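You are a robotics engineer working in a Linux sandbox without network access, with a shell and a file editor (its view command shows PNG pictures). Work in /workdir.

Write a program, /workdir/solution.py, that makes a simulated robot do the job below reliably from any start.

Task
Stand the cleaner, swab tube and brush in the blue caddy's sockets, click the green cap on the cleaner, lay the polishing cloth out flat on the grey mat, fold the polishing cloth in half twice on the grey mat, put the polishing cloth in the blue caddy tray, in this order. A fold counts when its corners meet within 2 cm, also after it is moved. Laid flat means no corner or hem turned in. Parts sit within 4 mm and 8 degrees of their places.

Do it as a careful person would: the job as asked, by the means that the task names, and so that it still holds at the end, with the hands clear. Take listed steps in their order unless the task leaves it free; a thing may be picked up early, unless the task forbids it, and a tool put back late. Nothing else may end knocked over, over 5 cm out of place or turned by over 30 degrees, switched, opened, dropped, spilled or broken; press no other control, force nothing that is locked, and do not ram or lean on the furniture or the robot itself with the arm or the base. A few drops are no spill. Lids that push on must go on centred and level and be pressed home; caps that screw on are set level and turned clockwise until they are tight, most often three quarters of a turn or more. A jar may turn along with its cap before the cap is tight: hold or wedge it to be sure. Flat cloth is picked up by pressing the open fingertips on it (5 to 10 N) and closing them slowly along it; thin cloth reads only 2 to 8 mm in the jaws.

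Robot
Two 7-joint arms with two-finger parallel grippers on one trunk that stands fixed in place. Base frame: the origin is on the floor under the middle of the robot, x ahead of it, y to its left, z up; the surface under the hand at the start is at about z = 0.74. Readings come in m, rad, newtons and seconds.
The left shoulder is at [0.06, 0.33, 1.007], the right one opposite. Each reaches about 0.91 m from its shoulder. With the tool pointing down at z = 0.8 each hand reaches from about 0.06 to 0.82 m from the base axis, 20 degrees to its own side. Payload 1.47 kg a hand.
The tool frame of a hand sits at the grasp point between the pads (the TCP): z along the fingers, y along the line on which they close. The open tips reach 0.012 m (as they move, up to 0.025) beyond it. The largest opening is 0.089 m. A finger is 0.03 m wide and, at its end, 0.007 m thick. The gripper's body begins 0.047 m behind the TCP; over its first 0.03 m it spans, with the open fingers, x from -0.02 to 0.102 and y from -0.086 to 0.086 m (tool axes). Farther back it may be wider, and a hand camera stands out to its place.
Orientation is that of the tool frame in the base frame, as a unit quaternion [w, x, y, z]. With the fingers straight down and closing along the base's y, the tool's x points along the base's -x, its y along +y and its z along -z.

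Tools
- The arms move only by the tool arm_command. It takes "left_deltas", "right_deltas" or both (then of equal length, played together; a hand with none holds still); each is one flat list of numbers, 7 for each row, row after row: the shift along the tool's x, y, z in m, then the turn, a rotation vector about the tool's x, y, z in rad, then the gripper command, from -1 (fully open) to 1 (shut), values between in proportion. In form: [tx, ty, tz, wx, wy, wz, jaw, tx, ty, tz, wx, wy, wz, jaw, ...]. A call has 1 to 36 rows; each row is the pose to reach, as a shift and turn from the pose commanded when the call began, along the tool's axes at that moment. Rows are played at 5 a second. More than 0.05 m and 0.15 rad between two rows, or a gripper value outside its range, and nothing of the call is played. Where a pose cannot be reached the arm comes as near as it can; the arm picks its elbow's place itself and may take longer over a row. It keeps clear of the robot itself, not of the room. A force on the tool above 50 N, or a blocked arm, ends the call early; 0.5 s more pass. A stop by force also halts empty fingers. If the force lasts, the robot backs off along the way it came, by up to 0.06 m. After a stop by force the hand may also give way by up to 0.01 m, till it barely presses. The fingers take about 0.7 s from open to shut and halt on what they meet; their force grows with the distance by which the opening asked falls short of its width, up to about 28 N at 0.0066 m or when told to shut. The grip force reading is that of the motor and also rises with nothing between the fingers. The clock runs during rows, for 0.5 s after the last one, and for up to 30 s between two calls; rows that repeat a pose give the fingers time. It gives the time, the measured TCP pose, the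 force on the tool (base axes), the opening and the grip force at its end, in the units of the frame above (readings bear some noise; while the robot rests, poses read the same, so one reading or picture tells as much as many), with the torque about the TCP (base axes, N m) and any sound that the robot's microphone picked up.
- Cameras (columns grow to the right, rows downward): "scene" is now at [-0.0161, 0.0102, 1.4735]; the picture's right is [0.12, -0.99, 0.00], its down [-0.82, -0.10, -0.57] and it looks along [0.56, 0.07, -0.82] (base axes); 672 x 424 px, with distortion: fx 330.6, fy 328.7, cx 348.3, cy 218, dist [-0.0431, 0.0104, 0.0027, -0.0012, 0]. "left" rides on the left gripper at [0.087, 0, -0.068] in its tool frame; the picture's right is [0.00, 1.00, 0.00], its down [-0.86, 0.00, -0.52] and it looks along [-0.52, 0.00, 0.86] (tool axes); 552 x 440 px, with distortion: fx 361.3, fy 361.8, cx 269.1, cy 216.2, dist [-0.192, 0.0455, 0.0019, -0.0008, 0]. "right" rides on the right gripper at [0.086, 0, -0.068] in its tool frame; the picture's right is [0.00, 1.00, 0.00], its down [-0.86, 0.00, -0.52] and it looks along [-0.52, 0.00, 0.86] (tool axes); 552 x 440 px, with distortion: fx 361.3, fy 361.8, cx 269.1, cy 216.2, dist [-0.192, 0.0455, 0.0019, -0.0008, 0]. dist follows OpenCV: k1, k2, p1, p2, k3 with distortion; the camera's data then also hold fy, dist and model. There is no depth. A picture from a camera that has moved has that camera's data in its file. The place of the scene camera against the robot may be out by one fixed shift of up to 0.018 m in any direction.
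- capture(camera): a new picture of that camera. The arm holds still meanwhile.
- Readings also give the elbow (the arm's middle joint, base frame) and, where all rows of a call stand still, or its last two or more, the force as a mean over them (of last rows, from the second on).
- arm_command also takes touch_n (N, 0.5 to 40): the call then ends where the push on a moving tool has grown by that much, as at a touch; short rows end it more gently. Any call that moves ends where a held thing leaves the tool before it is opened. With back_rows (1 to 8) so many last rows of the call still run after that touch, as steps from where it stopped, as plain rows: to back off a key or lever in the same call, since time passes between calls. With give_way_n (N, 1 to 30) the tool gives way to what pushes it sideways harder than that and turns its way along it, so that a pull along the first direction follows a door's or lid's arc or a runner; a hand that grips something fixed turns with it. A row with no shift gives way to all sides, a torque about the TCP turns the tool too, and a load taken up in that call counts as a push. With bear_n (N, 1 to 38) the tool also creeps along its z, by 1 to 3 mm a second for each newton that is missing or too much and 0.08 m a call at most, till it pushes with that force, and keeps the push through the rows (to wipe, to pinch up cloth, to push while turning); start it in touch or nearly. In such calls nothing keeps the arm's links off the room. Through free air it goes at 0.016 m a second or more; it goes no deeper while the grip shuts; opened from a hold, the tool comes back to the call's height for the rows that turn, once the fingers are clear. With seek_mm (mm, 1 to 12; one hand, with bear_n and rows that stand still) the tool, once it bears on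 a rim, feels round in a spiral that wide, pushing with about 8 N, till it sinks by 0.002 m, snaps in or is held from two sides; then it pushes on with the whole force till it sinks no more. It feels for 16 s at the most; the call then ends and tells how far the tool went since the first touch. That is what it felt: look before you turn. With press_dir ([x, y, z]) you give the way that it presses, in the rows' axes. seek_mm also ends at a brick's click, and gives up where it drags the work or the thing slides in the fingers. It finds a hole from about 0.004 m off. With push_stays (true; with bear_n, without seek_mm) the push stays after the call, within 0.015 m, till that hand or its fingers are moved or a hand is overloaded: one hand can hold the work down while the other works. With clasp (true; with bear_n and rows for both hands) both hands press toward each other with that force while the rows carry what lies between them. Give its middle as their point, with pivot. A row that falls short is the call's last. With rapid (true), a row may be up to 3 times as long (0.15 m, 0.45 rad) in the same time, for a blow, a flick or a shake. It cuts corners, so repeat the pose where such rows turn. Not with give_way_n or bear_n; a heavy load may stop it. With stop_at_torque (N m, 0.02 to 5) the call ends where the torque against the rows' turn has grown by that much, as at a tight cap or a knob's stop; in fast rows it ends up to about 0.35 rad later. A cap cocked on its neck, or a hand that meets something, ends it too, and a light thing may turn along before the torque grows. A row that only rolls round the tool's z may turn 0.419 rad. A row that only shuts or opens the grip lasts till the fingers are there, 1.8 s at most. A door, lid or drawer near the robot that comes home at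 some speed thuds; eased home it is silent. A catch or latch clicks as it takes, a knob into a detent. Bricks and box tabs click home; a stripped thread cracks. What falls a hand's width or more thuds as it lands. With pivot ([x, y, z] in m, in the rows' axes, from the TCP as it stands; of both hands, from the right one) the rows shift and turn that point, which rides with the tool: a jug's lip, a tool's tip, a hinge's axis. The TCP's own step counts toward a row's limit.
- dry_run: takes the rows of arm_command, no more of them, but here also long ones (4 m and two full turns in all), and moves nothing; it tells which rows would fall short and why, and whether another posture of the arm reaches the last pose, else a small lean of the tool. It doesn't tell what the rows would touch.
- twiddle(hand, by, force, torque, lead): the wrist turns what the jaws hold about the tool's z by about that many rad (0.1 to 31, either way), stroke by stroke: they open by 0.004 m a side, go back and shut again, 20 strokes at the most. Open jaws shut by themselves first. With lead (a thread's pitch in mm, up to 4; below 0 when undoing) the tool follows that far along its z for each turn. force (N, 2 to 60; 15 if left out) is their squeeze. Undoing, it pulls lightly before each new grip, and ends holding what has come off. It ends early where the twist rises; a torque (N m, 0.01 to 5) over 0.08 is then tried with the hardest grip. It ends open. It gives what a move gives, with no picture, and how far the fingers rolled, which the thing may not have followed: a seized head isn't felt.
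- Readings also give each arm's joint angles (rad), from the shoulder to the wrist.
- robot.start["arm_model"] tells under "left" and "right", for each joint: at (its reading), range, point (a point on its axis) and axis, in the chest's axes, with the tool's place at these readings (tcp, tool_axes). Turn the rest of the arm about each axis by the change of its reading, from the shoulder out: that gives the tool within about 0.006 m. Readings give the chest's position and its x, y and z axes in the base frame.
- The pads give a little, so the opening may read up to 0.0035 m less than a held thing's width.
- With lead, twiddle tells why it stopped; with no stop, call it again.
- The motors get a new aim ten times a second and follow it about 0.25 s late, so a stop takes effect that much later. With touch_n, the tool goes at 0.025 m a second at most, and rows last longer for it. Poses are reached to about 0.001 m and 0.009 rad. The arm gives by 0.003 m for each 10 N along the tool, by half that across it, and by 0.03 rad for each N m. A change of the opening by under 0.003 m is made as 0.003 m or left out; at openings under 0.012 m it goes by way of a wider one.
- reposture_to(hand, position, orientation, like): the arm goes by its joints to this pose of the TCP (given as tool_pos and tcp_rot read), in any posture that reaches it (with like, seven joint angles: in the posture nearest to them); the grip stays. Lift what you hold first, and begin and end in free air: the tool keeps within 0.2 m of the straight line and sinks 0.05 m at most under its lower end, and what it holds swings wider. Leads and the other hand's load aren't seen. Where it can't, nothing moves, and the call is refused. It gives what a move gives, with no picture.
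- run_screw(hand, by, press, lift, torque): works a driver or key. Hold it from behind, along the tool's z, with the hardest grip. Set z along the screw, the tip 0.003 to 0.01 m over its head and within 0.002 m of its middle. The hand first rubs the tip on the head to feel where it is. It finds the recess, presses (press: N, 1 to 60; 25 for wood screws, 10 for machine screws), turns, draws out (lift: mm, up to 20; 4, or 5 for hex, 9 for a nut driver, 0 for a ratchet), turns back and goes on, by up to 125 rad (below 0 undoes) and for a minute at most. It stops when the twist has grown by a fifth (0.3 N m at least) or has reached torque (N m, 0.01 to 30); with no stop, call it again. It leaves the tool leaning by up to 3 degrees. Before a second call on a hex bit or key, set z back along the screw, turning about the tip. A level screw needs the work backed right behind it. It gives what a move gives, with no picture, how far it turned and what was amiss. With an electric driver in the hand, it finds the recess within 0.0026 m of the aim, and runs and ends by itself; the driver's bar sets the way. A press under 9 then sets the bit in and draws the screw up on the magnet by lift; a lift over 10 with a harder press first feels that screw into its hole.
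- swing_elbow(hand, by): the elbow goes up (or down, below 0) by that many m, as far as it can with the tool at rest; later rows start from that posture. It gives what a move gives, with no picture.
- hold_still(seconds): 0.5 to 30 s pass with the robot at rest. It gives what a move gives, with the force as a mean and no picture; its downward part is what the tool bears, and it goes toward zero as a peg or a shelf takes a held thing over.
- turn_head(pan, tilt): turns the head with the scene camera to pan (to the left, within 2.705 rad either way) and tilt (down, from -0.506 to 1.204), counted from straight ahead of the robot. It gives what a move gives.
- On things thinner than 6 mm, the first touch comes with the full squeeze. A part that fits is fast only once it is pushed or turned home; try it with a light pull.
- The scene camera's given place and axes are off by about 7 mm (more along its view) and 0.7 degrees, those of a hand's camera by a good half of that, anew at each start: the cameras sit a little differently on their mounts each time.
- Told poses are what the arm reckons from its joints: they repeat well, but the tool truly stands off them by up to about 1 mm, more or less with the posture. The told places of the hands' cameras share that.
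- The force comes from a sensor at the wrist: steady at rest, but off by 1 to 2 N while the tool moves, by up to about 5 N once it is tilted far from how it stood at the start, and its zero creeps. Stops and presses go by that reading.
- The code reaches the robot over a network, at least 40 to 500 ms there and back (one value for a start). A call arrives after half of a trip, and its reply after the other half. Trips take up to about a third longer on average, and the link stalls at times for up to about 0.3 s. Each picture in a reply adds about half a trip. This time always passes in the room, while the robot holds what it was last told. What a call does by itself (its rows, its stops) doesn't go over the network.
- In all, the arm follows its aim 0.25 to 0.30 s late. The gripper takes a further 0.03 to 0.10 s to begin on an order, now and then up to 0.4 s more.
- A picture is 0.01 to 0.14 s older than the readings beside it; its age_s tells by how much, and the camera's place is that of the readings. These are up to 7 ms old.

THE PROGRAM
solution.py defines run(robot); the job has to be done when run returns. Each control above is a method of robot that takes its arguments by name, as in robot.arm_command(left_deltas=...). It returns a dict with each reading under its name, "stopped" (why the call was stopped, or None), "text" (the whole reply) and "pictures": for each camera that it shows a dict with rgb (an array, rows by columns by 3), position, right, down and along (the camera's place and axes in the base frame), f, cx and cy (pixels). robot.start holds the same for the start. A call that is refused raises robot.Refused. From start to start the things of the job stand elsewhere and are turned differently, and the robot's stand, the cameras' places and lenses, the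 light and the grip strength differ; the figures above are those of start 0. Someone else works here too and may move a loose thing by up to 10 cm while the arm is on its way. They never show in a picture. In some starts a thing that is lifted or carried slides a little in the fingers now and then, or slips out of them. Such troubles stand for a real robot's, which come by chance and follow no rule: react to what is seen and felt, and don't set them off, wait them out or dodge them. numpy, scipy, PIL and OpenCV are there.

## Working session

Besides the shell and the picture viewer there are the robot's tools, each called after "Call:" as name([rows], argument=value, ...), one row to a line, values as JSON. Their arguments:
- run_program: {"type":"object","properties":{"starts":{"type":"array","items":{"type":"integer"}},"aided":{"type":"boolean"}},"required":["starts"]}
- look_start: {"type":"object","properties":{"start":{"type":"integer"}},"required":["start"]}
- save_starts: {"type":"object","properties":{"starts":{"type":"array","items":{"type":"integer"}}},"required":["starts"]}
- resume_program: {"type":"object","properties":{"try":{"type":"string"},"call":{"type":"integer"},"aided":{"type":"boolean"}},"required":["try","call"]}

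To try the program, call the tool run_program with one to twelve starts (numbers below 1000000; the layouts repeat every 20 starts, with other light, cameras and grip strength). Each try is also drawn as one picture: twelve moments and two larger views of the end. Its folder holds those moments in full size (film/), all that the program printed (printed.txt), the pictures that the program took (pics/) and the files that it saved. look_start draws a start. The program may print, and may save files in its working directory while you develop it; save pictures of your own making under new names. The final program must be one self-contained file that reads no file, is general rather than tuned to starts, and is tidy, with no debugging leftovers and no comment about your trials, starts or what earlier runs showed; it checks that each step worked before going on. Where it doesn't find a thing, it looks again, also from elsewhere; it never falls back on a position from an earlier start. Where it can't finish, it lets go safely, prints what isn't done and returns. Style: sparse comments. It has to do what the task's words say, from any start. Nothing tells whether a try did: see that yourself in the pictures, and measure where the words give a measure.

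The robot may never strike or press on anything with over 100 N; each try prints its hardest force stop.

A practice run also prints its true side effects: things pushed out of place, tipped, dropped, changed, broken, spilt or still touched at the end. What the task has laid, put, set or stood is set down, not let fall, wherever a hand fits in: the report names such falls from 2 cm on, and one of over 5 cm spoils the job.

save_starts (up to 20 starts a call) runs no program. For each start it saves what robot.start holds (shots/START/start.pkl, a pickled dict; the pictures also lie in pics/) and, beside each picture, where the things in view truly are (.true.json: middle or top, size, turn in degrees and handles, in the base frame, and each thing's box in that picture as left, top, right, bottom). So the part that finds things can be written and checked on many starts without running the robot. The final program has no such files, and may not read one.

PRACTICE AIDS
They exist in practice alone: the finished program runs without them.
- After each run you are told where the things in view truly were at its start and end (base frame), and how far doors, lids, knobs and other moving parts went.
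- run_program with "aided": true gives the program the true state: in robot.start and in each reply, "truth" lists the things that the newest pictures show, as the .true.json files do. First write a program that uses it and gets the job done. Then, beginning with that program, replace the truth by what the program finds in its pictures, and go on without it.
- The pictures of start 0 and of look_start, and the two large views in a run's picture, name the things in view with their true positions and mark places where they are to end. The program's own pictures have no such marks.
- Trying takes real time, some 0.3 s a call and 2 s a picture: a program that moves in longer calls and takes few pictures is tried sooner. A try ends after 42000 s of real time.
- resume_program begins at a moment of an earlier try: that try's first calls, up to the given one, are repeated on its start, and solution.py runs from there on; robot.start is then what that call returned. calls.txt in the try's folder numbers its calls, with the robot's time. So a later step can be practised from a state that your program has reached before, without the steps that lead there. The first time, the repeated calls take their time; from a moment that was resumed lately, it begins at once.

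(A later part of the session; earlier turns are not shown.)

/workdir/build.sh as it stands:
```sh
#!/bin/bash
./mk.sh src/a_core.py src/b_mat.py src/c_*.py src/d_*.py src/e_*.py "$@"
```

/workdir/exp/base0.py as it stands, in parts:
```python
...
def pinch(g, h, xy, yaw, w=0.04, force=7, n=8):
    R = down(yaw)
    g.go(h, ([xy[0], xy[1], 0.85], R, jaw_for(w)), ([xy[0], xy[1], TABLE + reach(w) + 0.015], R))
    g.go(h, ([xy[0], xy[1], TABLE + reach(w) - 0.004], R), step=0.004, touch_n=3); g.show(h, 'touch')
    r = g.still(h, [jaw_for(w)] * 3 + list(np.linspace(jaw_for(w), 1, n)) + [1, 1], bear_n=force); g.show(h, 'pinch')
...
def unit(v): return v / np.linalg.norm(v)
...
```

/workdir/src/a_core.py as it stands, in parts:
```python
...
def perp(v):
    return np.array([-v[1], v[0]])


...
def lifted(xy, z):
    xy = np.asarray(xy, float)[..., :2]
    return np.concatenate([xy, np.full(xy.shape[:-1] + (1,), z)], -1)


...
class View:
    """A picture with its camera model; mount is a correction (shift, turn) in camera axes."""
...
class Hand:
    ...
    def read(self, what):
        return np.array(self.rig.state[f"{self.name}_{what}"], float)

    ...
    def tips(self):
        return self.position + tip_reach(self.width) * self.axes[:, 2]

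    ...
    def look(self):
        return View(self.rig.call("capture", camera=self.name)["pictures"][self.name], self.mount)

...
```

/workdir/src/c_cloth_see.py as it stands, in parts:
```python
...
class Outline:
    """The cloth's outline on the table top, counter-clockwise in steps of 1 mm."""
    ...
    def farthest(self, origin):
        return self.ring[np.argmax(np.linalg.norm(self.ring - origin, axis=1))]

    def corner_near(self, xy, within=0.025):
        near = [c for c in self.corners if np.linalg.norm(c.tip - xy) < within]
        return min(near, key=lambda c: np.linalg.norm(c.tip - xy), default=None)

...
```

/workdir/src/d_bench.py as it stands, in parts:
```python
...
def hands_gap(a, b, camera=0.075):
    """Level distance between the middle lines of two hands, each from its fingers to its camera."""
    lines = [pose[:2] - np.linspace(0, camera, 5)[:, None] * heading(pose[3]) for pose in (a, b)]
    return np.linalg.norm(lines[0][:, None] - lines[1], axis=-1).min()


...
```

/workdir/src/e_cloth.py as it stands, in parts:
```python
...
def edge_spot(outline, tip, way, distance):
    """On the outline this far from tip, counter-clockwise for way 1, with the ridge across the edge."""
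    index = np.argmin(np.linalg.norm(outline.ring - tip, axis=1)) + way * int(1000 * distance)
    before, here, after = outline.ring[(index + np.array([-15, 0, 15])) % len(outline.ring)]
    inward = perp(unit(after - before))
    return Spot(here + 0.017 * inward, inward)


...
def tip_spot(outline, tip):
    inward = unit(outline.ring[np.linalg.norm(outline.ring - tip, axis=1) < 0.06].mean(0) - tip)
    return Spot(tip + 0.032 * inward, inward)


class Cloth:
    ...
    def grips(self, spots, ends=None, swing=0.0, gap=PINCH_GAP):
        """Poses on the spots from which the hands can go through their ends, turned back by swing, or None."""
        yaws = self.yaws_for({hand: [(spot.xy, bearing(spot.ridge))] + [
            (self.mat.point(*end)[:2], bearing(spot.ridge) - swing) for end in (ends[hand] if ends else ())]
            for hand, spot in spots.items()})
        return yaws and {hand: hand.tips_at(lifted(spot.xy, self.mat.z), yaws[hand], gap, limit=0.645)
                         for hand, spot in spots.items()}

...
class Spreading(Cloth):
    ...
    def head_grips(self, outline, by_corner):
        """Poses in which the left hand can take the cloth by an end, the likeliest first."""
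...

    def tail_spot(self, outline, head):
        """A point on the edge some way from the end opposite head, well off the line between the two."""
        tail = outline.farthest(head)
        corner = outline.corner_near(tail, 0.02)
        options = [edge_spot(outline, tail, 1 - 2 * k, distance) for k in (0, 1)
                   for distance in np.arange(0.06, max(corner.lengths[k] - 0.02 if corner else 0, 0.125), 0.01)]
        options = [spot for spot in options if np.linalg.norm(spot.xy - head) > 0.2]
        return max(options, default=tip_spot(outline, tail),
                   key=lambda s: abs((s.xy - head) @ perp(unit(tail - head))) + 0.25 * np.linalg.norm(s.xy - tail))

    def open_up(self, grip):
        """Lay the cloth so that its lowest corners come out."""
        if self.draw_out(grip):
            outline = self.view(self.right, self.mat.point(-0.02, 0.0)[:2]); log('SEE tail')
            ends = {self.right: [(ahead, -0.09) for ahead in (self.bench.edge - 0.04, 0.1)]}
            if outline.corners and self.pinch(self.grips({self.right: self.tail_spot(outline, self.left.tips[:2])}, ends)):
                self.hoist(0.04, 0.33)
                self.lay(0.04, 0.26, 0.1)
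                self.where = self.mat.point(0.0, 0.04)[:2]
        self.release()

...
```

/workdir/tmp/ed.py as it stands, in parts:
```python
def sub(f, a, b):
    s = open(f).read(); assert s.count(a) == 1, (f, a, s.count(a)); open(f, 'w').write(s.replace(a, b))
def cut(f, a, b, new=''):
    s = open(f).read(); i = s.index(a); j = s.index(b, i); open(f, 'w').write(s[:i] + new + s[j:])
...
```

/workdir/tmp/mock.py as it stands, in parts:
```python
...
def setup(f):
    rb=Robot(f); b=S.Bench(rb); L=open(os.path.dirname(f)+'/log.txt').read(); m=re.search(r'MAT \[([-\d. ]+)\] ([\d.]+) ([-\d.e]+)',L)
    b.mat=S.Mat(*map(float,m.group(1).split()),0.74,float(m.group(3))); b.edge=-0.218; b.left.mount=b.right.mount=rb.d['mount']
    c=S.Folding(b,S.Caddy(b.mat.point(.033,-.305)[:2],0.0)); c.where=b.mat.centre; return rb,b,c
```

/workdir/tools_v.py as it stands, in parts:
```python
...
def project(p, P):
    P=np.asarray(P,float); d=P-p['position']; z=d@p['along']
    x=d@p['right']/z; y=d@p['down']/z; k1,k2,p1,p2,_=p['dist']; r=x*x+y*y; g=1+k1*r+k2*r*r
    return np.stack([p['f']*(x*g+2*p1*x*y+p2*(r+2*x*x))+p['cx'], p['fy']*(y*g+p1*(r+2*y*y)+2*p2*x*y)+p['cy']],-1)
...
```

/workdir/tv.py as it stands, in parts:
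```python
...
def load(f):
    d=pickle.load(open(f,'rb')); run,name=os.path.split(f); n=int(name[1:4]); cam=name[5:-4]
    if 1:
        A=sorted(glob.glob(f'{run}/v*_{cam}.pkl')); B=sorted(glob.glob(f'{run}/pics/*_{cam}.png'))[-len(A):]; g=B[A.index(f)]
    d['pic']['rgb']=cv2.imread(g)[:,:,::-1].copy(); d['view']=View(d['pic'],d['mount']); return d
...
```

```bash
cd /workdir; awk -F'[][]' '$2>=186 && $2<=275' runs/051_start202/log.txt | cut -c1-230 | head -120; grep -n "MAT\|CADDY" runs/051_start202/log.txt | cut -c1-200
```

```text
[186]   . l t460 r3737 [0.483 0.157 1.106 3.131 0.305 0.002 0.089] w 0.0884 F [-0.1 -0.4 -0.5]   
[187]   pic left [[0.405, -0.031, 0.741], [0.569, 0.012, 0.743], [0.579, 0.205, 0.756], [0.384, 0.198, 0.741]] 0.71 0.769
[187] SEE area 0.0613 0.71 [230. 170. 194. 196.] [294. 262.] z [ 1.  3. 16.  1.] [(92, 2, [22, 25]), (108, 1, [6, 22]), (76, 6, [3, 6]), (87, 3, [25, 23])] 0 3 [255. 220. 253. 236.] 170.0
[187] ACT open
[188]   . l t465 r3752 [ 0.424  0.212  0.772  1.751  0.004 -0.001  0.036] w 0.0361 F [ 0.1 -0.3 -0.2]   
[189]   . l t470 r3789 [ 0.426  0.212  0.767  1.745  0.007 -0.001  0.   ] w 0.0033 F [-0.7 -1.6  7.7] {'bear_n': 8}  
[190]   . l t471 r3801 [0.424 0.213 0.794 1.748 0.001 0.002 0.   ] w 0.0033 F [ 0.2 -0.3 -0.4]   
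[190] PINCH 0 [0.0033]
[191]   . l t476 r3839 [ 0.488  0.021  1.194  3.134  0.004 -0.006  0.   ] w 0.0033 F [ 0.  -0.1 -0.4]   
[192]   . l t481 r3896 [ 0.489  0.433  0.781  3.134  0.002 -0.     0.   ] w 0.0033 F [ 0.  -0.9  0.7]   
[193]   . r t484 r3920 [ 0.49   0.142  1.107 -3.14   0.305 -0.002  0.089] w 0.0889 F [ 0.3 -0.1  0.4]   
[194]   pic right [[0.517, 0.259, 0.747], [0.549, 0.26, 0.741], [0.403, 0.235, 0.743], [0.487, 0.409, 0.747]] 0.39 0.776
[194] SEE tail
[194] STOP pinch False
[195]   . l t492 r3979 [0.488 0.432 0.8   3.134 0.002 0.004 0.04 ] w 0.0405 F [ 0.  -0.4 -0.4]   
[196]   . l t497 r3992 [0.485 0.191 1.108 3.14  0.307 0.004 0.089] w 0.0889 F [ 0.2 -0.6 -0.7]   
[196]   . r t497 r3992 [ 0.379 -0.239  1.02  -2.704 -0.002 -0.     0.089] w 0.0889 F [0.2 0.1 0. ]   
[197]   pic left [[0.517, 0.259, 0.746], [0.549, 0.26, 0.741], [0.403, 0.235, 0.743], [0.485, 0.407, 0.748]] 0.4 0.775
[198]   . l t499 r3998 [ 0.507  0.314  1.108  3.136  0.307 -0.009  0.089] w 0.0889 F [ 0.1 -0.9 -0.3]   
[199]   pic left [[0.517, 0.259, 0.746], [0.549, 0.26, 0.741], [0.403, 0.235, 0.743], [0.485, 0.407, 0.748]] 0.4 0.775
[199] SEE area 0.0353 0.4 [151.  32. 148. 191.] [117. 160.] z [6. 1. 3. 8.] [(54, 10, [2, 8]), (112, 2, [21, 4]), (106, 1, [4, 4])] 0 0 [235. 181.  72. 246.] 317.0
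[199] ACT open
[200]   . l t502 r4009 [ 0.426  0.263  0.771  3.874 -0.001  0.002  0.036] w 0.0363 F [-0.5 -0.7  0.1]   
[201]   . l t506 r4046 [0.429 0.262 0.768 3.876 0.009 0.004 0.   ] w 0.0068 F [-0.4 -0.3  8.3] {'bear_n': 8}  
[202]   . l t508 r4061 [0.427 0.262 0.793 3.874 0.004 0.001 0.   ] w 0.004 F [ 0.1 -0.1 -0.5]   
[202] PINCH 0 [0.004]
[203]   . l t512 r4098 [ 0.489  0.02   1.194  3.136 -0.002  0.     0.   ] w 0.004 F [ 0.4 -0.4 -0.3]   
[204]   . l t518 r4157 [ 0.492  0.432  0.779  3.134  0.002 -0.     0.   ] w 0.004 F [-0.1 -0.8  0. ]   
[205]   . r t521 r4197 [ 0.492  0.14   1.109 -3.144  0.307  0.002  0.089] w 0.0889 F [ 0.  -0.2 -0.1]   
[206]   pic right [[0.548, 0.246, 0.746], [0.505, 0.288, 0.746], [0.464, 0.442, 0.741], [0.571, 0.271, 0.741]] 0.28 0.785
[206] SEE tail
[207]   . r t526 r4245 [ 0.562  0.241  0.771 -4.626  0.122  0.133  0.036] w 0.0361 F [-0.2 -0.1  0.1]   
[208]   . r t532 r4310 [ 0.565  0.244  0.768 -4.627  0.127  0.139  0.   ] w 0.0033 F [-1.4 -0.8  8.4] {'bear_n': 8}  
[209]   . r t533 r4328 [ 0.564  0.242  0.79  -4.626  0.12   0.134  0.   ] w 0.0033 F [-0.1 -0.1 -0.3]   
[209] PINCH 0 [0.0033]
[210]   . l t536 r4364 [ 0.42   0.275  1.094  2.745 -0.002 -0.002  0.   ] w 0.004 F [ 0.4 -0.3 -0.3]   
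[210]   . r t536 r4364 [ 0.418  0.087  1.094 -5.013  0.003 -0.     0.   ] w 0.0033 F [0.3 0.  0.2]   
[211]   . l t539 r4393 [ 0.421  0.315  1.094  2.745 -0.001 -0.004  0.   ] w 0.004 F [-0.1 -2.1 -0.4] {'touch_n': 2.2} stopped in row 7 (right hand): the force on the tool changed by as much as was asked; the  
[211]   . r t539 r4393 [ 0.419  0.047  1.094 -5.018  0.002  0.001  0.   ] w 0.0033 F [0.1 1.3 0.3] {'touch_n': 2.2} stopped in row 7 (right hand): the force on the tool changed by as much as was asked; the  
[211] SPAN 0.26058546073312466 0.004 0.0033
[212]   . l t542 r4425 [0.259 0.315 0.907 2.741 0.002 0.008 0.   ] w 0.004 F [ 0.  -1.5 -0.1]   
[212]   . r t542 r4425 [ 0.257  0.051  0.907 -5.018  0.003 -0.     0.   ] w 0.0033 F [0.2 0.8 0.2]   
[213]   . l t546 r4485 [ 0.622  0.308  0.77   2.741 -0.001 -0.004  0.   ] w 0.004 F [-1.1 -0.9  4.1]   
[213]   . r t546 r4485 [ 0.62   0.051  0.768 -5.013 -0.006  0.001  0.   ] w 0.0035 F [-1.2  0.6  4. ]   
[214]   . l t549 r4523 [ 0.62   0.308  0.786  2.741 -0.002 -0.002  0.04 ] w 0.04 F [-0.1 -0.5 -0.1]   
[214]   . r t549 r4523 [ 0.618  0.05   0.785 -5.019 -0.003  0.     0.04 ] w 0.04 F [-0.2 -0.4 -0.6]   
[215]   . l t556 r4541 [ 0.512  0.181  1.11   3.138  0.309 -0.001  0.089] w 0.0889 F [ 0.1 -0.6 -0.3]   
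[215]   . r t556 r4541 [ 0.382 -0.24   1.022 -2.696  0.001 -0.004  0.089] w 0.0865 F [ 0.2 -0.3  0.1]   
[216]   pic left [[0.6, 0.063, 0.754], [0.519, 0.255, 0.743], [0.627, 0.361, 0.753], [0.475, 0.204, 0.757]] 0.43 0.781
[216] SEE area 0.0368 0.43 [188. 209. 152. 219.] [299.  69.] z [14.  3. 13. 17.] [(123, 2, [12, 4]), (53, 7, [2, 3]), (22, 24, [2, 1])] 0 0 [236. 208. 242. 106.] 225.0
[216] ACT open
[217]   . l t560 r4555 [ 0.603  0.066  0.772  1.388  0.003 -0.     0.036] w 0.0356 F [ 0.3 -0.8  0.1]   
[218]   . l t569 r4625 [0.605 0.066 0.767 1.387 0.005 0.004 0.   ] w 0.0077 F [-1.5  0.6  8.5] {'bear_n': 8}  
[219]   . l t571 r4637 [ 0.603  0.067  0.792  1.387  0.001 -0.004  0.   ] w 0.0035 F [ 0.  -0.2 -0.3]   
[219] PINCH 0 [0.0035]
[220]   . l t576 r4684 [ 0.488  0.02   1.194  3.13   0.004 -0.     0.   ] w 0.0035 F [ 0.2 -0.4 -0.5]   
[221]   . l t582 r4742 [ 0.488  0.432  0.779  3.136 -0.006  0.     0.   ] w 0.0035 F [ 0.3 -0.5  0. ]   
[222]   . r t585 r4777 [ 0.493  0.141  1.108 -3.15   0.303 -0.001  0.089] w 0.0865 F [-0.2 -0.2 -0.3]   
[223]   pic right [[0.497, 0.432, 0.776], [0.425, 0.247, 0.764], [0.45, 0.229, 0.742], [0.469, 0.246, 0.771]] 0.26 0.787
[223] SEE tail
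[223] STOP pinch False
[224]   . l t588 r4807 [ 0.488  0.432  0.799  3.136 -0.006  0.     0.04 ] w 0.0405 F [ 0.  -0.3 -0.4]   
[225]   . l t594 r4821 [0.483 0.19  1.108 3.14  0.313 0.004 0.089] w 0.0889 F [ 0.  -0.4 -0.4]   
[225]   . r t594 r4821 [ 0.38  -0.239  1.02  -2.696  0.007 -0.003  0.089] w 0.0865 F [-0.2  0.   0.1]   
[226]   pic left [[0.5, 0.446, 0.765], [0.424, 0.246, 0.762], [0.45, 0.228, 0.741], [0.469, 0.245, 0.77]] 0.28 0.773
[227]   . l t595 r4826 [ 0.434  0.339  1.108  3.127  0.311 -0.006  0.089] w 0.0889 F [ 0.2 -0.9  0. ]   
[228]   pic left [[0.5, 0.446, 0.765], [0.424, 0.246, 0.762], [0.45, 0.228, 0.741], [0.469, 0.245, 0.77]] 0.28 0.773
[228] SEE area 0.0244 0.28 [203. 214.  38.  39.] [225.  46.] z [25. 22.  1. 30.] [(119, 2, [3, 6]), (102, 6, [4, 2]), (95, 1, [5, 6]), (44, 7, [3, 4])] 0 0 [216. 110. 228. 104.] 329.0
[228] ACT open
[229]   . l t599 r4836 [ 0.484  0.452  0.772  3.701 -0.001  0.002  0.036] w 0.0363 F [ 0.1 -0.2 -0.1]   
[230]   . l t603 r4870 [ 0.487  0.452  0.766  3.707  0.002 -0.001  0.   ] w 0.0033 F [ 1.  -1.5  6.5] {'bear_n': 8}  
[231]   . l t604 r4884 [ 0.485  0.452  0.792  3.707 -0.002  0.001  0.   ] w 0.0033 F [ 0.  -0.3 -0.4]   
[231] PINCH 0 [0.0033]
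[232]   . l t609 r4931 [ 0.486  0.022  1.194  3.134  0.004 -0.002  0.   ] w 0.0033 F [-0.2 -0.6 -0.1]   
[233]   . l t615 r4989 [ 0.491  0.431  0.779  3.134 -0.    -0.002  0.   ] w 0.0033 F [ 0.3 -0.5 -0.3]   
[234]   . r t619 r5028 [ 0.495  0.139  1.108 -3.154  0.305 -0.002  0.089] w 0.0865 F [ 0.  -0.2  0.1]   
[235]   pic right [[0.5, 0.431, 0.781], [0.409, 0.265, 0.752], [0.535, 0.167, 0.742], [0.475, 0.244, 0.761]] 0.3 0.792
[235] SEE tail
[235] STOP pinch False
[236]   . l t626 r5080 [ 0.491  0.431  0.799  3.132  0.    -0.     0.04 ] w 0.0405 F [ 0.2 -0.6 -0.3]   
[237]   . l t631 r5095 [ 0.484  0.19   1.108  3.138  0.305 -0.003  0.089] w 0.0884 F [ 0.5 -0.6 -0.4]   
[237]   . r t631 r5095 [ 0.381 -0.24   1.021 -2.702  0.002 -0.002  0.089] w 0.0865 F [ 0.1 -0.1  0.1]   
[238]   pic left [[0.48, 0.483, 0.758], [0.408, 0.265, 0.748], [0.535, 0.167, 0.742], [0.471, 0.244, 0.761]] 0.34 0.783
[239]   . l t633 r5100 [ 0.458  0.316  1.108  3.133  0.309 -0.005  0.089] w 0.0884 F [-0.1 -0.5 -0.5]   
[240]   pic left [[0.48, 0.483, 0.758], [0.408, 0.265, 0.748], [0.535, 0.167, 0.742], [0.471, 0.244, 0.761]] 0.34 0.783
[240] SEE area 0.0284 0.34 [239. 230. 161. 102.] [321.  68.] z [18.  8.  2. 21.] [(86, 3, [3, 5]), (112, 3, [9, 2]), (53, 11, [1, 2]), (46, 18, [2, 8])] 0 0 [224. 159. 321.  69.] 356.0
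[240] ACT open
[241]   . l t637 r5110 [ 0.482  0.469  0.773  4.2   -0.001  0.006  0.036] w 0.0356 F [-0.1 -0.5 -0.4]   
[242]   . l t642 r5146 [0.484 0.47  0.765 4.205 0.005 0.008 0.   ] w 0.0033 F [ 0.1 -0.6  7.7] {'bear_n': 8}  
[243]   . l t643 r5156 [0.482 0.47  0.791 4.205 0.    0.007 0.   ] w 0.0033 F [ 0.1 -0.4 -0.5]   
[243] PINCH 0 [0.0033]
[244]   . l t648 r5197 [ 0.486  0.021  1.195  3.136  0.004 -0.002  0.   ] w 0.0033 F [ 0.2 -0.4 -0.6]   
[245]   . l t653 r5242 [ 0.492  0.431  0.779  3.132 -0.    -0.002  0.   ] w 0.0033 F [ 0.1 -0.5 -0.2]   
[246]   . r t657 r5266 [ 0.491  0.142  1.108 -3.14   0.303 -0.002  0.089] w 0.0865 F [-0.3 -0.1 -0.4]   
[247]   pic right [[0.506, 0.434, 0.776], [0.366, 0.287, 0.75], [0.548, 0.157, 0.742], [0.465, 0.231, 0.756]] 0.35 0.782
[247] SEE tail
[247] STOP pinch False
[248]   . l t664 r5306 [ 0.491  0.431  0.799  3.132 -0.    -0.002  0.04 ] w 0.04 F [-0.1 -0.4 -0.2]   
[249]   . l t669 r5316 [0.484 0.19  1.108 3.136 0.307 0.005 0.089] w 0.0884 F [ 0.1 -0.3 -0.6]   
[249]   . r t669 r5316 [ 0.379 -0.238  1.019 -2.706  0.002  0.     0.089] w 0.0865 F [ 0.   0.  -0.1]   
[250]   pic left [[0.491, 0.471, 0.755], [0.366, 0.287, 0.75], [0.548, 0.157, 0.741], [0.465, 0.232, 0.756]] 0.37 0.778
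[251]   . l t671 r5321 [ 0.462  0.312  1.108  3.133  0.313 -0.007  0.089] w 0.0884 F [ 0.1 -1.  -0.3]   
[252]   pic left [[0.491, 0.471, 0.755], [0.366, 0.287, 0.75], [0.548, 0.157, 0.741], [0.465, 0.232, 0.756]] 0.37 0.778
[252] SEE area 0.0321 0.37 [240. 222. 224. 113.] [319. 113.] z [15. 10.  1. 16.] [(72, 4, [4, 4]), (60, 10, [1, 2]), (63, 7, [2, 4]), (104, 5, [1, 2])] 0 0 [267.  16. 315. 146.] 333.0
[252] ACT open
[253]   . l t675 r5331 [ 0.54   0.19   0.771  1.89  -0.006 -0.001  0.036] w 0.0361 F [ 0.3 -0.3  0.2]   
[254]   . l t680 r5360 [ 0.541  0.19   0.766  1.892  0.003 -0.002  0.   ] w 0.004 F [-0.8 -0.8  8. ] {'bear_n': 8}  
[255]   . l t682 r5374 [ 0.539  0.19   0.791  1.892 -0.001 -0.004  0.   ] w 0.004 F [-0.2 -0.3 -0.3]   
[255] PINCH 0 [0.004]
[256]   . l t686 r5408 [0.488 0.019 1.194 3.13  0.    0.002 0.   ] w 0.004 F [-0.1 -0.5 -0.4]   
[257]   . l t692 r5456 [ 0.49   0.432  0.779  3.136 -0.002  0.     0.   ] w 0.004 F [-0.1 -0.7 -0.3]   
[258]   . r t696 r5485 [ 0.491  0.142  1.108 -3.146  0.311  0.001  0.089] w 0.0865 F [ 0.1 -0.2  0.1]   
[259]   pic right [[0.374, 0.167, 0.767], [0.477, 0.241, 0.744], [0.514, 0.434, 0.766], [0.504, 0.275, 0.741]] 0.33 0.789
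[259] SEE tail
[260]   . r t700 r5516 [ 0.472  0.223  0.771 -4.416 -0.003 -0.     0.036] w 0.0361 F [-0.1 -0.3  0.6]   
[261]   . r t709 r5609 [ 0.474  0.224  0.767 -4.419  0.006  0.011  0.   ] w 0.0077 F [ 0.4 -0.5  7.9] {'bear_n': 8}  
[262]   . r t711 r5628 [ 0.473  0.223  0.79  -4.417  0.001 -0.006  0.   ] w 0.0035 F [-0.2 -0.4  0. ]   
[262] PINCH 0 [0.0035]
[263]   . l t715 r5668 [ 0.42   0.28   1.094  3.212 -0.002 -0.     0.   ] w 0.004 F [-0.1 -0.4 -0.2]   
[263]   . r t715 r5668 [ 0.419  0.082  1.094 -4.344  0.    -0.     0.   ] w 0.0035 F [-0.3 -0.3 -0.1]   
33:[23] MAT [0.5191 0.1405] 0.739400048999951 -0.006997606532523718 [ 0.0029 -0.0011  0.0062  0.0004  0.0056  0.0048] [-0.003   0.004   0.0059 -0.0029 -0.0038  0.007 ] -0.21850000000000003 [np.float64
37:[25] CADDY [ 0.549  -0.1635] 0.0 [0.553, -0.165, 0.756]
40:[27] CADDY [ 0.549  -0.1635] 0.0 [0.553, -0.165, 0.756]
156:[109] CADDY [ 0.55  -0.162] 0.0 [0.553, -0.165, 0.756]
```

```bash
cd /workdir; cat tmp/ed.py; cat tmp/m2.py | head -60
```

```text
def sub(f, a, b):
    s = open(f).read(); assert s.count(a) == 1, (f, a, s.count(a)); open(f, 'w').write(s.replace(a, b))
def cut(f, a, b, new=''):
    s = open(f).read(); i = s.index(a); j = s.index(b, i); open(f, 'w').write(s[:i] + new + s[j:])
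F = 'src/e_fold.py'; C = 'src/e_cloth.py'; A = 'src/a_core.py'; B = 'src/d_bench.py'; I = 'src/d_items.py'; S = 'src/c_cloth_see.py'
from mock import *
S._LOG=open('log.txt','w')
rb,b,c=setup('/workdir/runs/023_start16/v071_left.pkl'); rb.held=0.004; o=c.look(); print(c.is_halved(o), c.raise_ridge(o), c.fold_again(o), len(c.edge_grips(o)), rb.mingap, rb.rows)
rb,b,c=setup('/workdir/runs/023_start16/v090_left.pkl'); rb.held=0.004; o=c.look(); print(c.is_quartered(o), c.put_away(o)[1], c.in_tray(o)); c.unfold(o); c.fetch(o, 0.03); print(rb.mingap, rb.rows)
rb,b,c=setup('/workdir/runs/023_start16/v059_left.pkl'); o=c.spread(); print(c.fold_twice(o)[1])
```

```bash
cd /workdir; cat src/b_mat.py src/c_caddy.py src/c_items_see.py; cat mk.sh
```

```text
# ---------------------------------------------------------------- the mat

MAT_SIDE = 0.36


class Mat:
    """The grey mat; its frame (ahead, left, up from its middle) is the frame of the work."""

    def __init__(self, x, y, z, angle):
        self.centre, self.z, self.angle = np.array([x, y]), z, angle
        self.ahead = heading(angle)
        self.left = perp(self.ahead)

    def point(self, ahead=0.0, left=0.0, up=0.0):
        return lifted(self.centre + ahead * self.ahead + left * self.left, self.z + up)

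    def local(self, xy):
        return (np.asarray(xy)[..., :2] - self.centre) @ np.array([self.ahead, self.left]).T


def plan_grid(centre, half, cell, z):
    """Points of a level square, x along the rows and y along the columns."""
    steps = np.arange(-half, half + cell / 2, cell)
    return lifted(np.stack(np.meshgrid(steps, steps, indexing="ij"), -1) + np.asarray(centre)[:2], z)


def chroma(rgb):
    rgb = np.asarray(rgb, np.float32)
    return np.ptp(rgb, axis=-1) / (rgb.max(-1) + 8)


def rough_mat(view, z):
    """The square that is plain grey inside and lighter all round, or None."""
    cell, best = 0.005, (0.0, None)
    grid = plan_grid((0.55, 0.0), 0.6, cell, z)
    plan = view.sample(view.rgb, grid).astype(np.float32)
    light = np.log(plan.mean(-1) + 5)
    plain = ((chroma(plan) < 0.3) & (plan.mean(-1) > 35)).astype(np.float32)
    along = np.linspace(-0.16, 0.16, 17)
    for angle in np.radians(np.arange(-20, 21, 4)):
        score = np.zeros_like(light)
        for normal in (heading(angle + k * np.pi / 2) for k in range(4)):
            def shifted(image, out, side):
                return np.roll(image, tuple(-np.rint((out * normal + side * perp(normal)) / cell).astype(int)), (0, 1))
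            for side in along:
                inner, outer = MAT_SIDE / 2 - 0.008, MAT_SIDE / 2 + 0.008
                step = np.clip(shifted(light, outer, side) - shifted(light, inner, side), -0.3, 0.3) / 0.3
                score += step * shifted(plain, outer, side) * shifted(plain, inner, side) / (4 * len(along))
        where = np.unravel_index(np.argmax(score), score.shape)
        if score[where] > best[0]:
            best = (score[where], Mat(*grid[where], angle))
    return best[1] if best[0] > 0.4 else None


def mat_edge_pixels(view, mat, search):
    """Pixels on the mat's four edges, and the edge that each belongs to."""
    pixels, edges = [], []
    across = np.arange(-search - 0.004, search + 0.004, 0.0005)
    for k in range(4):
        normal = heading(mat.angle + k * np.pi / 2)
        feet = mat.centre + MAT_SIDE / 2 * normal + np.linspace(-0.168, 0.168, 43)[:, None] * perp(normal)
        strips = view.sample(view.rgb.astype(np.float32), lifted(feet[:, None] + across[:, None] * normal, mat.z))
        slopes = ndimage.gaussian_filter1d(strips.mean(-1), 2.0, order=1)
        for foot, strip, slope in zip(feet, strips, slopes):
            i = 8 + int(np.argmax(slope[8:-8]))
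            inner, outer = strip[i - 8], strip[i + 8]
            if inner.mean() > 35 and 1.1 < outer.mean() / inner.mean() < 2.6 and chroma([inner, outer]).max() < 0.3:
                weight = np.maximum(slope[i - 6:i + 7] - 0.3 * slope[i], 0)
                offset = weight @ across[i - 6:i + 7] / weight.sum()
                pixels.append(view.project(lifted(foot + offset * normal, mat.z)))
                edges.append(k)
    return np.reshape(pixels, (-1, 2)), np.array(edges, int)


def calibrate(pictures, mat):
    """Fit the mat, at its given height, and each camera's mount to the mat's edges. pictures: a list for each camera."""
    def mount(x, n):
        return x[4 + 6 * n:10 + 6 * n]

    def misfit(x, found):
        errors = []
        for n, picture, (pixels, edges) in found:
            normals = heading(x[2] + edges * np.pi / 2).T
            points = View(picture, mount(x, n)).on_plane(pixels, mat.z)[:, :2]
            errors.append((np.sum((points - x[:2]) * normals, 1) - MAT_SIDE / 2 - x[3]) / 0.0004)
        spread = np.r_[0.001, np.tile([0.004] * 3 + [0.008] * 3, len(pictures))]
        return np.concatenate(errors + [x[3:] / spread])

    x = np.r_[mat.centre, mat.angle, np.zeros(1 + 6 * len(pictures))]
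    for search in (0.035, 0.012, 0.004):
        found = [(n, p, mat_edge_pixels(View(p, mount(x, n)), Mat(*x[:2], mat.z, x[2]), search))
                 for n, shots in enumerate(pictures) for p in shots]
        fit = least_squares(misfit, x, args=(found,), loss="cauchy", f_scale=search * 250, x_scale=0.001)
        x = fit.x
    good = np.abs(fit.fun) < 2.5
    log('CAL', good.sum() / len(found), good.mean(), np.median(np.abs(fit.fun)))
    if good.sum() < 40 * len(found) or good.mean() < 0.6:
        return None, []
    return Mat(*x[:2], mat.z, x[2]), [mount(x, n) for n in range(len(pictures))]


def table_edge(view, mat):
    """How far ahead of the mat's middle the table's near edge lies (below 0), or None."""
    aheads = -MAT_SIDE / 2 - np.arange(0.008, 0.16, 0.001)
    strips = view.sample(view.rgb, np.array([[mat.point(a, l) for a in aheads] for l in np.linspace(-0.1, 0.15, 11)]))
    light = np.median(strips.mean(-1), axis=0)
    dark = light < 0.6 * light[:6].mean()
    return aheads[np.argmax(dark)] if dark.any() and light[np.argmax(dark) + 2:][:1].sum() > 0 else None


# ---------------------------------------------------------------- seeing the caddy

RIM_HEIGHT, FLOOR_HEIGHT = 0.032, 0.004


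def blueness(rgb):
    red, green, blue = np.moveaxis(np.asarray(rgb, np.float32), -1, 0)
    return (blue - red) / (blue + 8)


class Caddy:
    """A tray with a row of sockets along its far side."""

    SIZE, TRAY = np.array([0.256, 0.2]), 0.194

    def __init__(self, centre, angle):
        self.centre, self.angle = centre, angle
        self.tray = self.point(-0.028, 0.0)

    def point(self, ahead, left):
        return self.centre + ahead * heading(self.angle) + left * perp(heading(self.angle))

    def socket(self, item):
        return self.point(0.1, item.socket[0])

    def local(self, xy):
        return (xy - self.centre) @ np.array([heading(self.angle), perp(heading(self.angle))]).T

    def covers(self, xy, margin=0.0):
        return np.all(np.abs(self.local(xy)) < self.SIZE / 2 + margin)


def find_caddy(view, guess, z):
    """The blue rectangle of the caddy's size near guess, or None."""
    cell, best = 0.002, (0.0, None)
    grid = plan_grid(guess, 0.34, cell, z + 0.014)
    blue = np.clip((view.sample(blueness(view.rgb), grid) - 0.15) / 0.12, 0, 1)
    spots = plan_grid((0, 0), 0.19, cell, 0)[..., :2]
    for angle in np.radians(np.arange(-30, 31, 1.5)):
        outside = (np.abs(spots @ np.array([heading(angle), perp(heading(angle))]).T) - Caddy.SIZE / 2).max(-1)
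        inner, rim, outer = outside < 0, np.abs(outside + 0.006) < 0.006, np.abs(outside - 0.006) < 0.006
        score = cv2.filter2D(blue, -1, (inner / inner.sum() + rim / rim.sum()) / 2 - outer / outer.sum(),
                             borderType=cv2.BORDER_CONSTANT)
        where = np.unravel_index(np.argmax(score), score.shape)
        if score[where] > best[0]:
            best = (score[where], Caddy(grid[where][:2], angle))
    return best[1] if best[0] > 0.6 else None


def fit_ring(view, guess, z, radius, search=0.012):
    """Centre of a socket's bright rim of this outer radius near guess, or None."""
    cell = 0.0005
    grid = plan_grid(guess, search + radius + 0.002, cell, z)
    plan = view.sample(view.rgb.astype(np.float32), grid)
    light = np.log(plan.mean(-1) + 5)
    distance = np.linalg.norm(plan_grid((0, 0), radius + 0.001, cell, 0), axis=-1)
    rim, bore = np.abs(distance - radius + 0.0016) < 0.001, np.abs(distance - radius + 0.0062) < 0.001
    score = cv2.filter2D(light, -1, rim / rim.sum() - bore / bore.sum())
    score *= cv2.filter2D((blueness(plan) > 0.2).astype(np.float32), -1, rim / rim.sum()) ** 4
    score[np.linalg.norm(grid[..., :2] - guess[:2], axis=-1) > search] = 0
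    centre = grid[np.unravel_index(np.argmax(score), score.shape)][:2]
    spokes = heading(np.linspace(0, 2 * np.pi, 72, endpoint=False)).T
    radii = np.arange(radius - 0.008, radius - 0.001, 0.0001)
    profile = view.sample(view.rgb.mean(-1).astype(np.float32), lifted(centre + spokes[:, None] * radii[:, None], z))
    slope = ndimage.gaussian_filter1d(profile, 4, order=1)
    points = centre + spokes * radii[slope.argmax(1), None]
    fit = least_squares(lambda c: np.linalg.norm(points - c[:2], axis=1) - c[2], np.r_[centre, radius - 0.004],
                        loss="cauchy", f_scale=0.0003)
    if score.max() < 0.15 or np.mean(np.abs(fit.fun) < 0.0007) < 0.55:
        return None
    return fit.x[:2]


# ---------------------------------------------------------------- seeing the items

class Item:
    """A round thing that stands upright, gripped at height grip.

    Its bands are (colour, lower z, lower radius, upper z, upper radius); its socket is
    (place to the left of the caddy's middle, outer radius).
    """

    def __init__(self, name, grip, socket, *bands):
        self.name, self.grip, self.socket, self.bands = name, grip, socket, bands
        self.width, self.height = 2 * bands[0][4], bands[-1][3]

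    def hidden(self, points, eye):
        """Which of its own points, counted from its foot, it hides from an eye."""
        path = points[:, None] + np.arange(0.002, 0.12, 0.001)[:, None] * unit(eye - points.mean(0))
        radius, z = np.linalg.norm(path[..., :2], axis=-1), path[..., 2]
        return np.any([(z > z0) & (z < z1) & (radius < np.interp(z, (z0, z1), (r0, r1)) - 0.0003)
                       for _, z0, r0, z1, r1 in self.bands], axis=(0, 2))

    def edges(self, eye, span):
        """Points on the edges that an eye sees, and a second point along the edge for each."""
        spokes = heading(np.linspace(0, 2 * np.pi, 36, endpoint=False)).T
        rings = {ring for band in self.bands for ring in (band[1:3], band[3:5])}
        pairs = [(lifted(r * spokes, z), lifted(r * (spokes + 0.05 * perp(spokes.T).T), z)) for z, r in rings]
        for _, z0, r0, z1, r1 in self.bands:
            for way in (1, -1):
                side = heading(bearing(eye) + way * np.arccos(min(r0 / np.linalg.norm(eye[:2]), 1)))
                line = np.linspace(lifted(r0 * side, z0), lifted(r1 * side, z1), int((z1 - z0) / 0.003) + 2)
                pairs.append((line[:-1], line[1:]))
        points, onward = (np.concatenate(part) for part in zip(*pairs))
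        seen = ~self.hidden(points, eye) & (points[:, 2] >= span[0]) & (points[:, 2] < span[1])
        return points[seen], onward[seen]

    def patches(self, eye, span):
        """For each band within the span of heights, its colour and the points of it that an eye sees."""
        spokes = heading(bearing(eye) + np.linspace(-1, 1, 5)).T
        found = []
        for colour, z0, r0, z1, r1 in self.bands:
            if z0 < span[1] and z1 > span[0]:
                heights = np.linspace(max(z0, span[0]), min(z1, span[1]), 5)[1:4]
                points = [lifted(np.interp(z, (z0, z1), (r0, r1)) * spokes, z) for z in heights]
                if z1 == self.height < span[1]:
                    points += [lifted(k * r1 * spokes, z1) for k in (0.7, -0.7)]
                points = np.concatenate(points)
                found.append((colour, points[~self.hidden(points, eye)]))
        return found


CLEANER = Item("cleaner", 0.062, (0.0665, 0.0222),
               ("pale", 0, 0.0163, 0.075, 0.017), ("pale", 0.075, 0.017, 0.079, 0.013),
               ("dark", 0.079, 0.0108, 0.088, 0.0108), ("pale", 0.088, 0.007, 0.102, 0.0066))
SWABS = Item("swab tube", 0.06, (-0.003, 0.0188),
             ("warm", 0, 0.0132, 0.066, 0.0138), ("pale", 0.066, 0.0137, 0.0775, 0.0135))
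BRUSH = Item("brush", 0.06, (-0.0655, 0.0158),
             ("warm", 0, 0.01, 0.058, 0.0108), ("pale", 0.061, 0.0085, 0.075, 0.0085),
             ("dark", 0.075, 0.0085, 0.092, 0.0115), ("dark", 0.092, 0.0115, 0.1, 0.0098))
CAP = Item("cap", 0.031, CLEANER.socket,
           ("green", 0, 0.0137, 0.027, 0.0145), ("green", 0.027, 0.0145, 0.029, 0.0136))


def colour_maps(rgb):
    """How well each pixel suits each of the items' colours, judged against the white of the table."""
    rgb = cv2.GaussianBlur(rgb.astype(np.float32), (0, 0), 0.8)
    plain = rgb[chroma(rgb) < 0.25]
    white = plain[plain.sum(1) >= np.percentile(plain.sum(1), 88)].mean(0)
    rgb = rgb / white
    red, green, blue = np.moveaxis(rgb, -1, 0)
    top = rgb.max(-1) + 0.03
    glare = 1.5 if white.max() > 248 else 1.0

    def ramp(value, none, full):
        return np.clip((value - none) / (full - none), 0, 1).astype(np.float32)
    return {"pale": ramp(np.ptp(rgb, axis=-1) / top, 0.3, 0.18) * ramp(top, 0.25, 0.45),
            "dark": ramp(top / glare, 0.5, 0.36),
            "warm": ramp((red - green) / top, 0.06, 0.14) * ramp((green - blue) / top, 0.04, 0.1),
            "green": ramp((green - red) / top, 0.18, 0.3) * ramp((green - blue) / top, 0.0, 0.07)}


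def colour_match(view, item, feet, span):
    """For each of these places of its foot, how well the item's colours are there (0 to 1)."""
    maps = colour_maps(view.rgb)
    flat = feet.reshape(-1, 3)
    tiles = np.unique(np.rint(flat / 0.08), axis=0, return_inverse=True)[1].ravel()
    match = np.ones(len(flat))
    for tile in np.unique(tiles):
        here = flat[tiles == tile]
        for colour, points in item.patches(view.origin - here.mean(0), span):
            match[tiles == tile] *= view.sample(maps[colour], here[:, None] + points).mean(1) if len(points) > 2 else 0.4
    return match.reshape(feet.shape[:-1])


def edge_match(view, item, feet, span, blur):
    """For each of these neighbouring places of its foot, how well the item's edges are there (0 to 1)."""
    middle = feet.reshape(-1, 3).mean(0)
    points, onward = item.edges(view.origin - middle, span)
    along = view.project(middle + onward) - view.project(middle + points)
    across = perp(along.T).T / np.linalg.norm(along, axis=1, keepdims=True)
    image = cv2.GaussianBlur(np.log(view.rgb + np.float32(20)), (0, 0), blur)
    places = feet.reshape(-1, 1, 3) + points
    slope = sum(view.sample(np.gradient(image, axis=1 - k), places) * across[:, k, None] for k in (0, 1))
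    strength = np.linalg.norm(slope, axis=-1) * blur
    return (strength / (strength + 0.08)).mean(1).reshape(feet.shape[:-1])


def rate_places(views, item, centre, z, reach, span=(0, 1)):
    """Likely places (score, foot) of the item's foot at height z within reach of centre, the best first.

    Only the given span of the item's height counts.
    """
    feet = plan_grid(centre, reach, 0.003, z)
    match = np.prod([colour_match(view, item, feet, span) for view in views], axis=0) ** (1 / len(views))
    peaks = np.argwhere((match == ndimage.maximum_filter(match, 7)) & (match > 0.1))
    found = []
    for peak in sorted(map(tuple, peaks), key=lambda p: -match[p])[:10]:
        foot = feet[peak]
        for half, cell, blur in ((min(reach, 0.009), 0.001, 1.6), (0.0014, 0.0002, 1.0)):
            near = plan_grid(foot, half, cell, z)
            edges = np.mean([edge_match(view, item, near, span, blur) for view in views], axis=0)
            foot = near[np.unravel_index(np.argmax(edges), edges.shape)]
        colours = np.prod([colour_match(view, item, foot[None], span) for view in views]) ** (1 / len(views))
        found.append((edges.max() * np.sqrt(colours), foot[:2]))
    found.sort(key=lambda f: -f[0])
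    log('FIND', item.name, len(views), reach, span, [round(float(f[0]), 2) for f in found[:2]], found and found[0][1], true_foot(item, lifted(found[0][1], z) if found else None))
    return [(score, foot) for score, foot in found if score > 0.24]


def find_item(view, item, centre, z, reach, span=(0, 1)):
    found = rate_places([view], item, centre, z, reach, span)
    return found[0][1] if found else None
#!/bin/bash
cd /workdir; cat "$@" > solution.py; python3 -m py_compile solution.py && date
```

```bash
cd /workdir; python - <<'P'
exec(open('tmp/ed.py').read())
cut(C, "    def tail_spot(self", "    def open_up(self", '''    def tail_grip(self, outline, head):
        """A pose for the right hand on the edge near the end opposite head, well off the line between the two."""
        tail = outline.farthest(head)
        corner = outline.corner_near(tail, 0.02)
        spots = [edge_spot(outline, tail, 1 - 2 * k, distance) for k in (0, 1)
                 for distance in np.arange(0.06, max(corner.lengths[k] - 0.02 if corner else 0, 0.125), 0.01)]
        spots.sort(key=lambda s: -abs((s.xy - head) @ perp(unit(tail - head))) - 0.25 * np.linalg.norm(s.xy - tail))
        spots = [s for s in spots if np.linalg.norm(s.xy - head) > 0.2] + [tip_spot(outline, tail)] + spots
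        ends = {self.right: [(ahead, -0.09) for ahead in (self.bench.edge - 0.04, 0.1)]}
        return next(filter(None, (self.grips({self.right: spot}, ends) for spot in spots)), None)

''')
sub(C, '''            ends = {self.right: [(ahead, -0.09) for ahead in (self.bench.edge - 0.04, 0.1)]}
            if outline.corners and self.pinch(self.grips({self.right: self.tail_spot(outline, self.left.tips[:2])}, ends)):
''', '''            if outline.corners and self.pinch(self.tail_grip(outline, self.left.tips[:2])):
''')
P
./build.sh src/z_dev.py; cat tmp/mock.py; ls runs/023_start16 | head -5; python - <<'P'
import pickle
d=pickle.load(open('/workdir/runs/023_start16/v071_left.pkl','rb')); print(type(d['pic']['rgb']))
P
find . -name "*.png" | wc -l; ls pics | head; ls shots | head -30
```

```text
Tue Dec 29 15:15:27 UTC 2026
import sys,glob,re,os,pickle; sys.path.insert(0,'/workdir'); os.chdir('/workdir/tmp')
import solution as S, numpy as np
from scipy.spatial.transform import Rotation as R
from tv import load
class Robot:
    class Refused(Exception): pass
    def __init__(s,f):
        s.d=load(f); s.start=dict(s.d['state']); s.start['pictures']={}; s.st=dict(s.start); s.mingap=9; s.held=0.0024; s.rows=0
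    def reply(s,stop=None): return dict(s.st,stopped=stop,text='head',time=s.rows/5)
    def arm_command(s,**a):
        tracks={}
        for h in ('left','right'):
            p=np.array(s.st[h+'_tool_pos']); r=R.from_quat(np.roll(s.st[h+'_tcp_rot'],-1))
            if h+'_deltas' not in a: tracks[h]=[(p,r)]*36; continue
            D=np.array(a[h+'_deltas']).reshape(-1,7); assert 1<=len(D)<=36 and np.abs(D[:,6]).max()<=1 and np.isfinite(D).all()
            T=[(p,r)]+[(p+r.apply(d[:3]),r*R.from_rotvec(d[3:6])) for d in D]
            for x,y in zip(T,T[1:]): assert np.linalg.norm(x[0]-y[0])<0.05 and (x[1].inv()*y[1]).magnitude()<0.15
            if 'touch_n' in a: T=T[:3]
            tracks[h]=T[1:]+[T[-1]]*36; p2,r2=T[-1]; n=len(D)
            b=lambda r: np.arctan2(*(-r.as_matrix()[1::-1,0])); j=list(s.st[h+'_joint angles']); sd=1 if h=='left' else -1
            az=lambda p: np.arctan2(p[1]-.33*sd,p[0]-.06)
            j[6]+=sd*(np.unwrap([b(t[1]) for t in T])[-1]-b(r)-az(p2)+az(p)); j[2]=0
            if abs(j[6])>3.05: print('WRIST',h,j[6])
            s.st[h+'_joint angles']=j; s.st[h+'_tool_pos']=p2.tolist(); s.st[h+'_tcp_rot']=np.roll(r2.as_quat(),1).tolist(); s.st[h+'_grip_width']=max((1-D[-1,6])/2*S.OPEN,s.held)
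        s.rows+=n
        for l,r in zip(*tracks.values()):
            L=[np.array([q[0]+q[1].apply([x,0,-0.08]) for x in np.linspace(0,0.075,4)]) for q in (l,r)]
            s.mingap=min(s.mingap,np.linalg.norm(L[0][:,None]-L[1],axis=-1).min())
        return s.reply('touch' if 'touch_n' in a else None)
    def capture(s,camera): return dict(s.reply(),pictures={camera:s.d['pic']})
    def hold_still(s,seconds): return s.reply()
    def reposture_to(s,hand,**a): return s.reply()
def setup(f):
    rb=Robot(f); b=S.Bench(rb); L=open(os.path.dirname(f)+'/log.txt').read(); m=re.search(r'MAT \[([-\d. ]+)\] ([\d.]+) ([-\d.e]+)',L)
    b.mat=S.Mat(*map(float,m.group(1).split()),0.74,float(m.group(3))); b.edge=-0.218; b.left.mount=b.right.mount=rb.d['mount']
    c=S.Folding(b,S.Caddy(b.mat.point(.033,-.305)[:2],0.0)); c.where=b.mat.centre; return rb,b,c
calls.txt
film.png
log.txt
printed.txt
solution.py
<class 'NoneType'>
269
0
1
10
11
12
13
14
15
16
17
18
19
2
3
4
5
6
7
8
9
```

```bash
cd /workdir/tmp; cat > m3.py <<'P'
import mock, pickle, numpy as np, cv2
from mock import *
S._LOG=open('log.txt','w')
rng=np.random.default_rng(0)
def fake(poly):
    def load(f):
        d=pickle.load(open(f,'rb')); d['pic']['rgb']=np.full((440,552,3),120,np.uint8)
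        v=S.View(d['pic'],d['mount']); ring=np.concatenate([np.linspace(a,b,20) for a,b in zip(poly,np.roll(poly,-1,0))])
        cv2.fillPoly(d['pic']['rgb'],[np.rint(v.project(S.lifted(ring,0.741))).astype(np.int32)],(220,200,50)); return d
    return load
n=0
for k in range(30):
    y=rng.uniform(0.17,0.27)
    poly=np.array([[0.48,0.45],[0.40,y+0.1],[0.42,y+0.02],[0.47,y],[0.53,y+0.03],[0.55,y+0.1],[0.50,0.45]])+rng.normal(0,0.012,(7,2))
    mock.load=fake(poly)
    rb,b,c=setup('/workdir/runs/051_start202/v223_right.pkl'); b.left.busy=True
    o=S.Outline(b.right.look(),np.array([0.49,0.2]),0.741)
    g=c.tail_grip(o,b.left.tips[:2]); print(round(y,2), g and np.round(g[b.right],3), g and round(S.hands_gap(g[b.right],b.left.pose),3))
rb.held=0.003; b.left.busy=False
c.open_up(c.head_grips(o,True)[0]); print(rb.rows, rb.mingap)
P
python m3.py
```

```text
0.23 [ 0.479  0.258  0.764 -4.67   0.012  0.016  0.036] 0.174
0.19 [ 0.525  0.228  0.764 -3.914  0.026  0.031  0.036] 0.203
0.24 [ 0.533  0.265  0.764 -4.171  0.124  0.157  0.036] 0.167
0.26 [ 0.472  0.287  0.764 -4.166  0.067  0.1    0.036] 0.145
0.21 [ 0.477  0.25   0.764 -4.48   0.     0.     0.036] 0.182
0.27 [ 0.459  0.287  0.764 -4.558  0.043  0.067  0.036] 0.148
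0.17 [ 0.429  0.236  0.764 -2.685  0.     0.     0.036] 0.163
0.26 None None
0.27 [ 0.487  0.285  0.764 -4.219  0.08   0.115  0.036] 0.147
0.27 None None
0.24 [ 0.46   0.254  0.764 -4.518  0.     0.     0.036] 0.18
0.26 [0.447 0.294 0.764 0.281 0.032 0.051 0.036] 0.144
0.24 [ 0.5    0.265  0.764 -3.97   0.06   0.08   0.036] 0.167
0.27 None None
0.21 [ 0.468  0.231  0.764 -4.845  0.     0.     0.036] 0.202
0.24 [ 0.502  0.271  0.764 -4.379  0.071  0.097  0.036] 0.161
0.23 [ 0.485  0.256  0.764 -4.243  0.012  0.016  0.036] 0.176
0.25 [ 0.448  0.278  0.764 -4.536  0.011  0.017  0.036] 0.159
0.27 [ 0.463  0.284  0.764 -4.811  0.044  0.067  0.036] 0.15
0.21 [ 0.464  0.233  0.764 -4.559  0.     0.     0.036] 0.2
0.25 [ 0.461  0.285  0.764 -4.718  0.044  0.067  0.036] 0.15
0.26 [ 0.453  0.294  0.764 -4.688  0.043  0.068  0.036] 0.142
0.23 [ 0.503  0.272  0.764 -3.552  0.083  0.113  0.036] 0.16
0.23 [ 0.47   0.251  0.764 -4.856  0.     0.     0.036] 0.182
0.27 [ 0.461  0.291  0.764 -4.721  0.043  0.067  0.036] 0.144
0.19 [ 0.508  0.223  0.764 -3.848  0.     0.     0.036] 0.208
0.21 [ 0.53   0.276  0.764 -3.51   0.135  0.174  0.036] 0.156
0.23 [ 0.468  0.225  0.764 -4.756  0.     0.     0.036] 0.207
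0.18 [ 0.486  0.23   0.764 -4.021  0.     0.     0.036] 0.202
0.25 None None
109 0.2730816850515287
```

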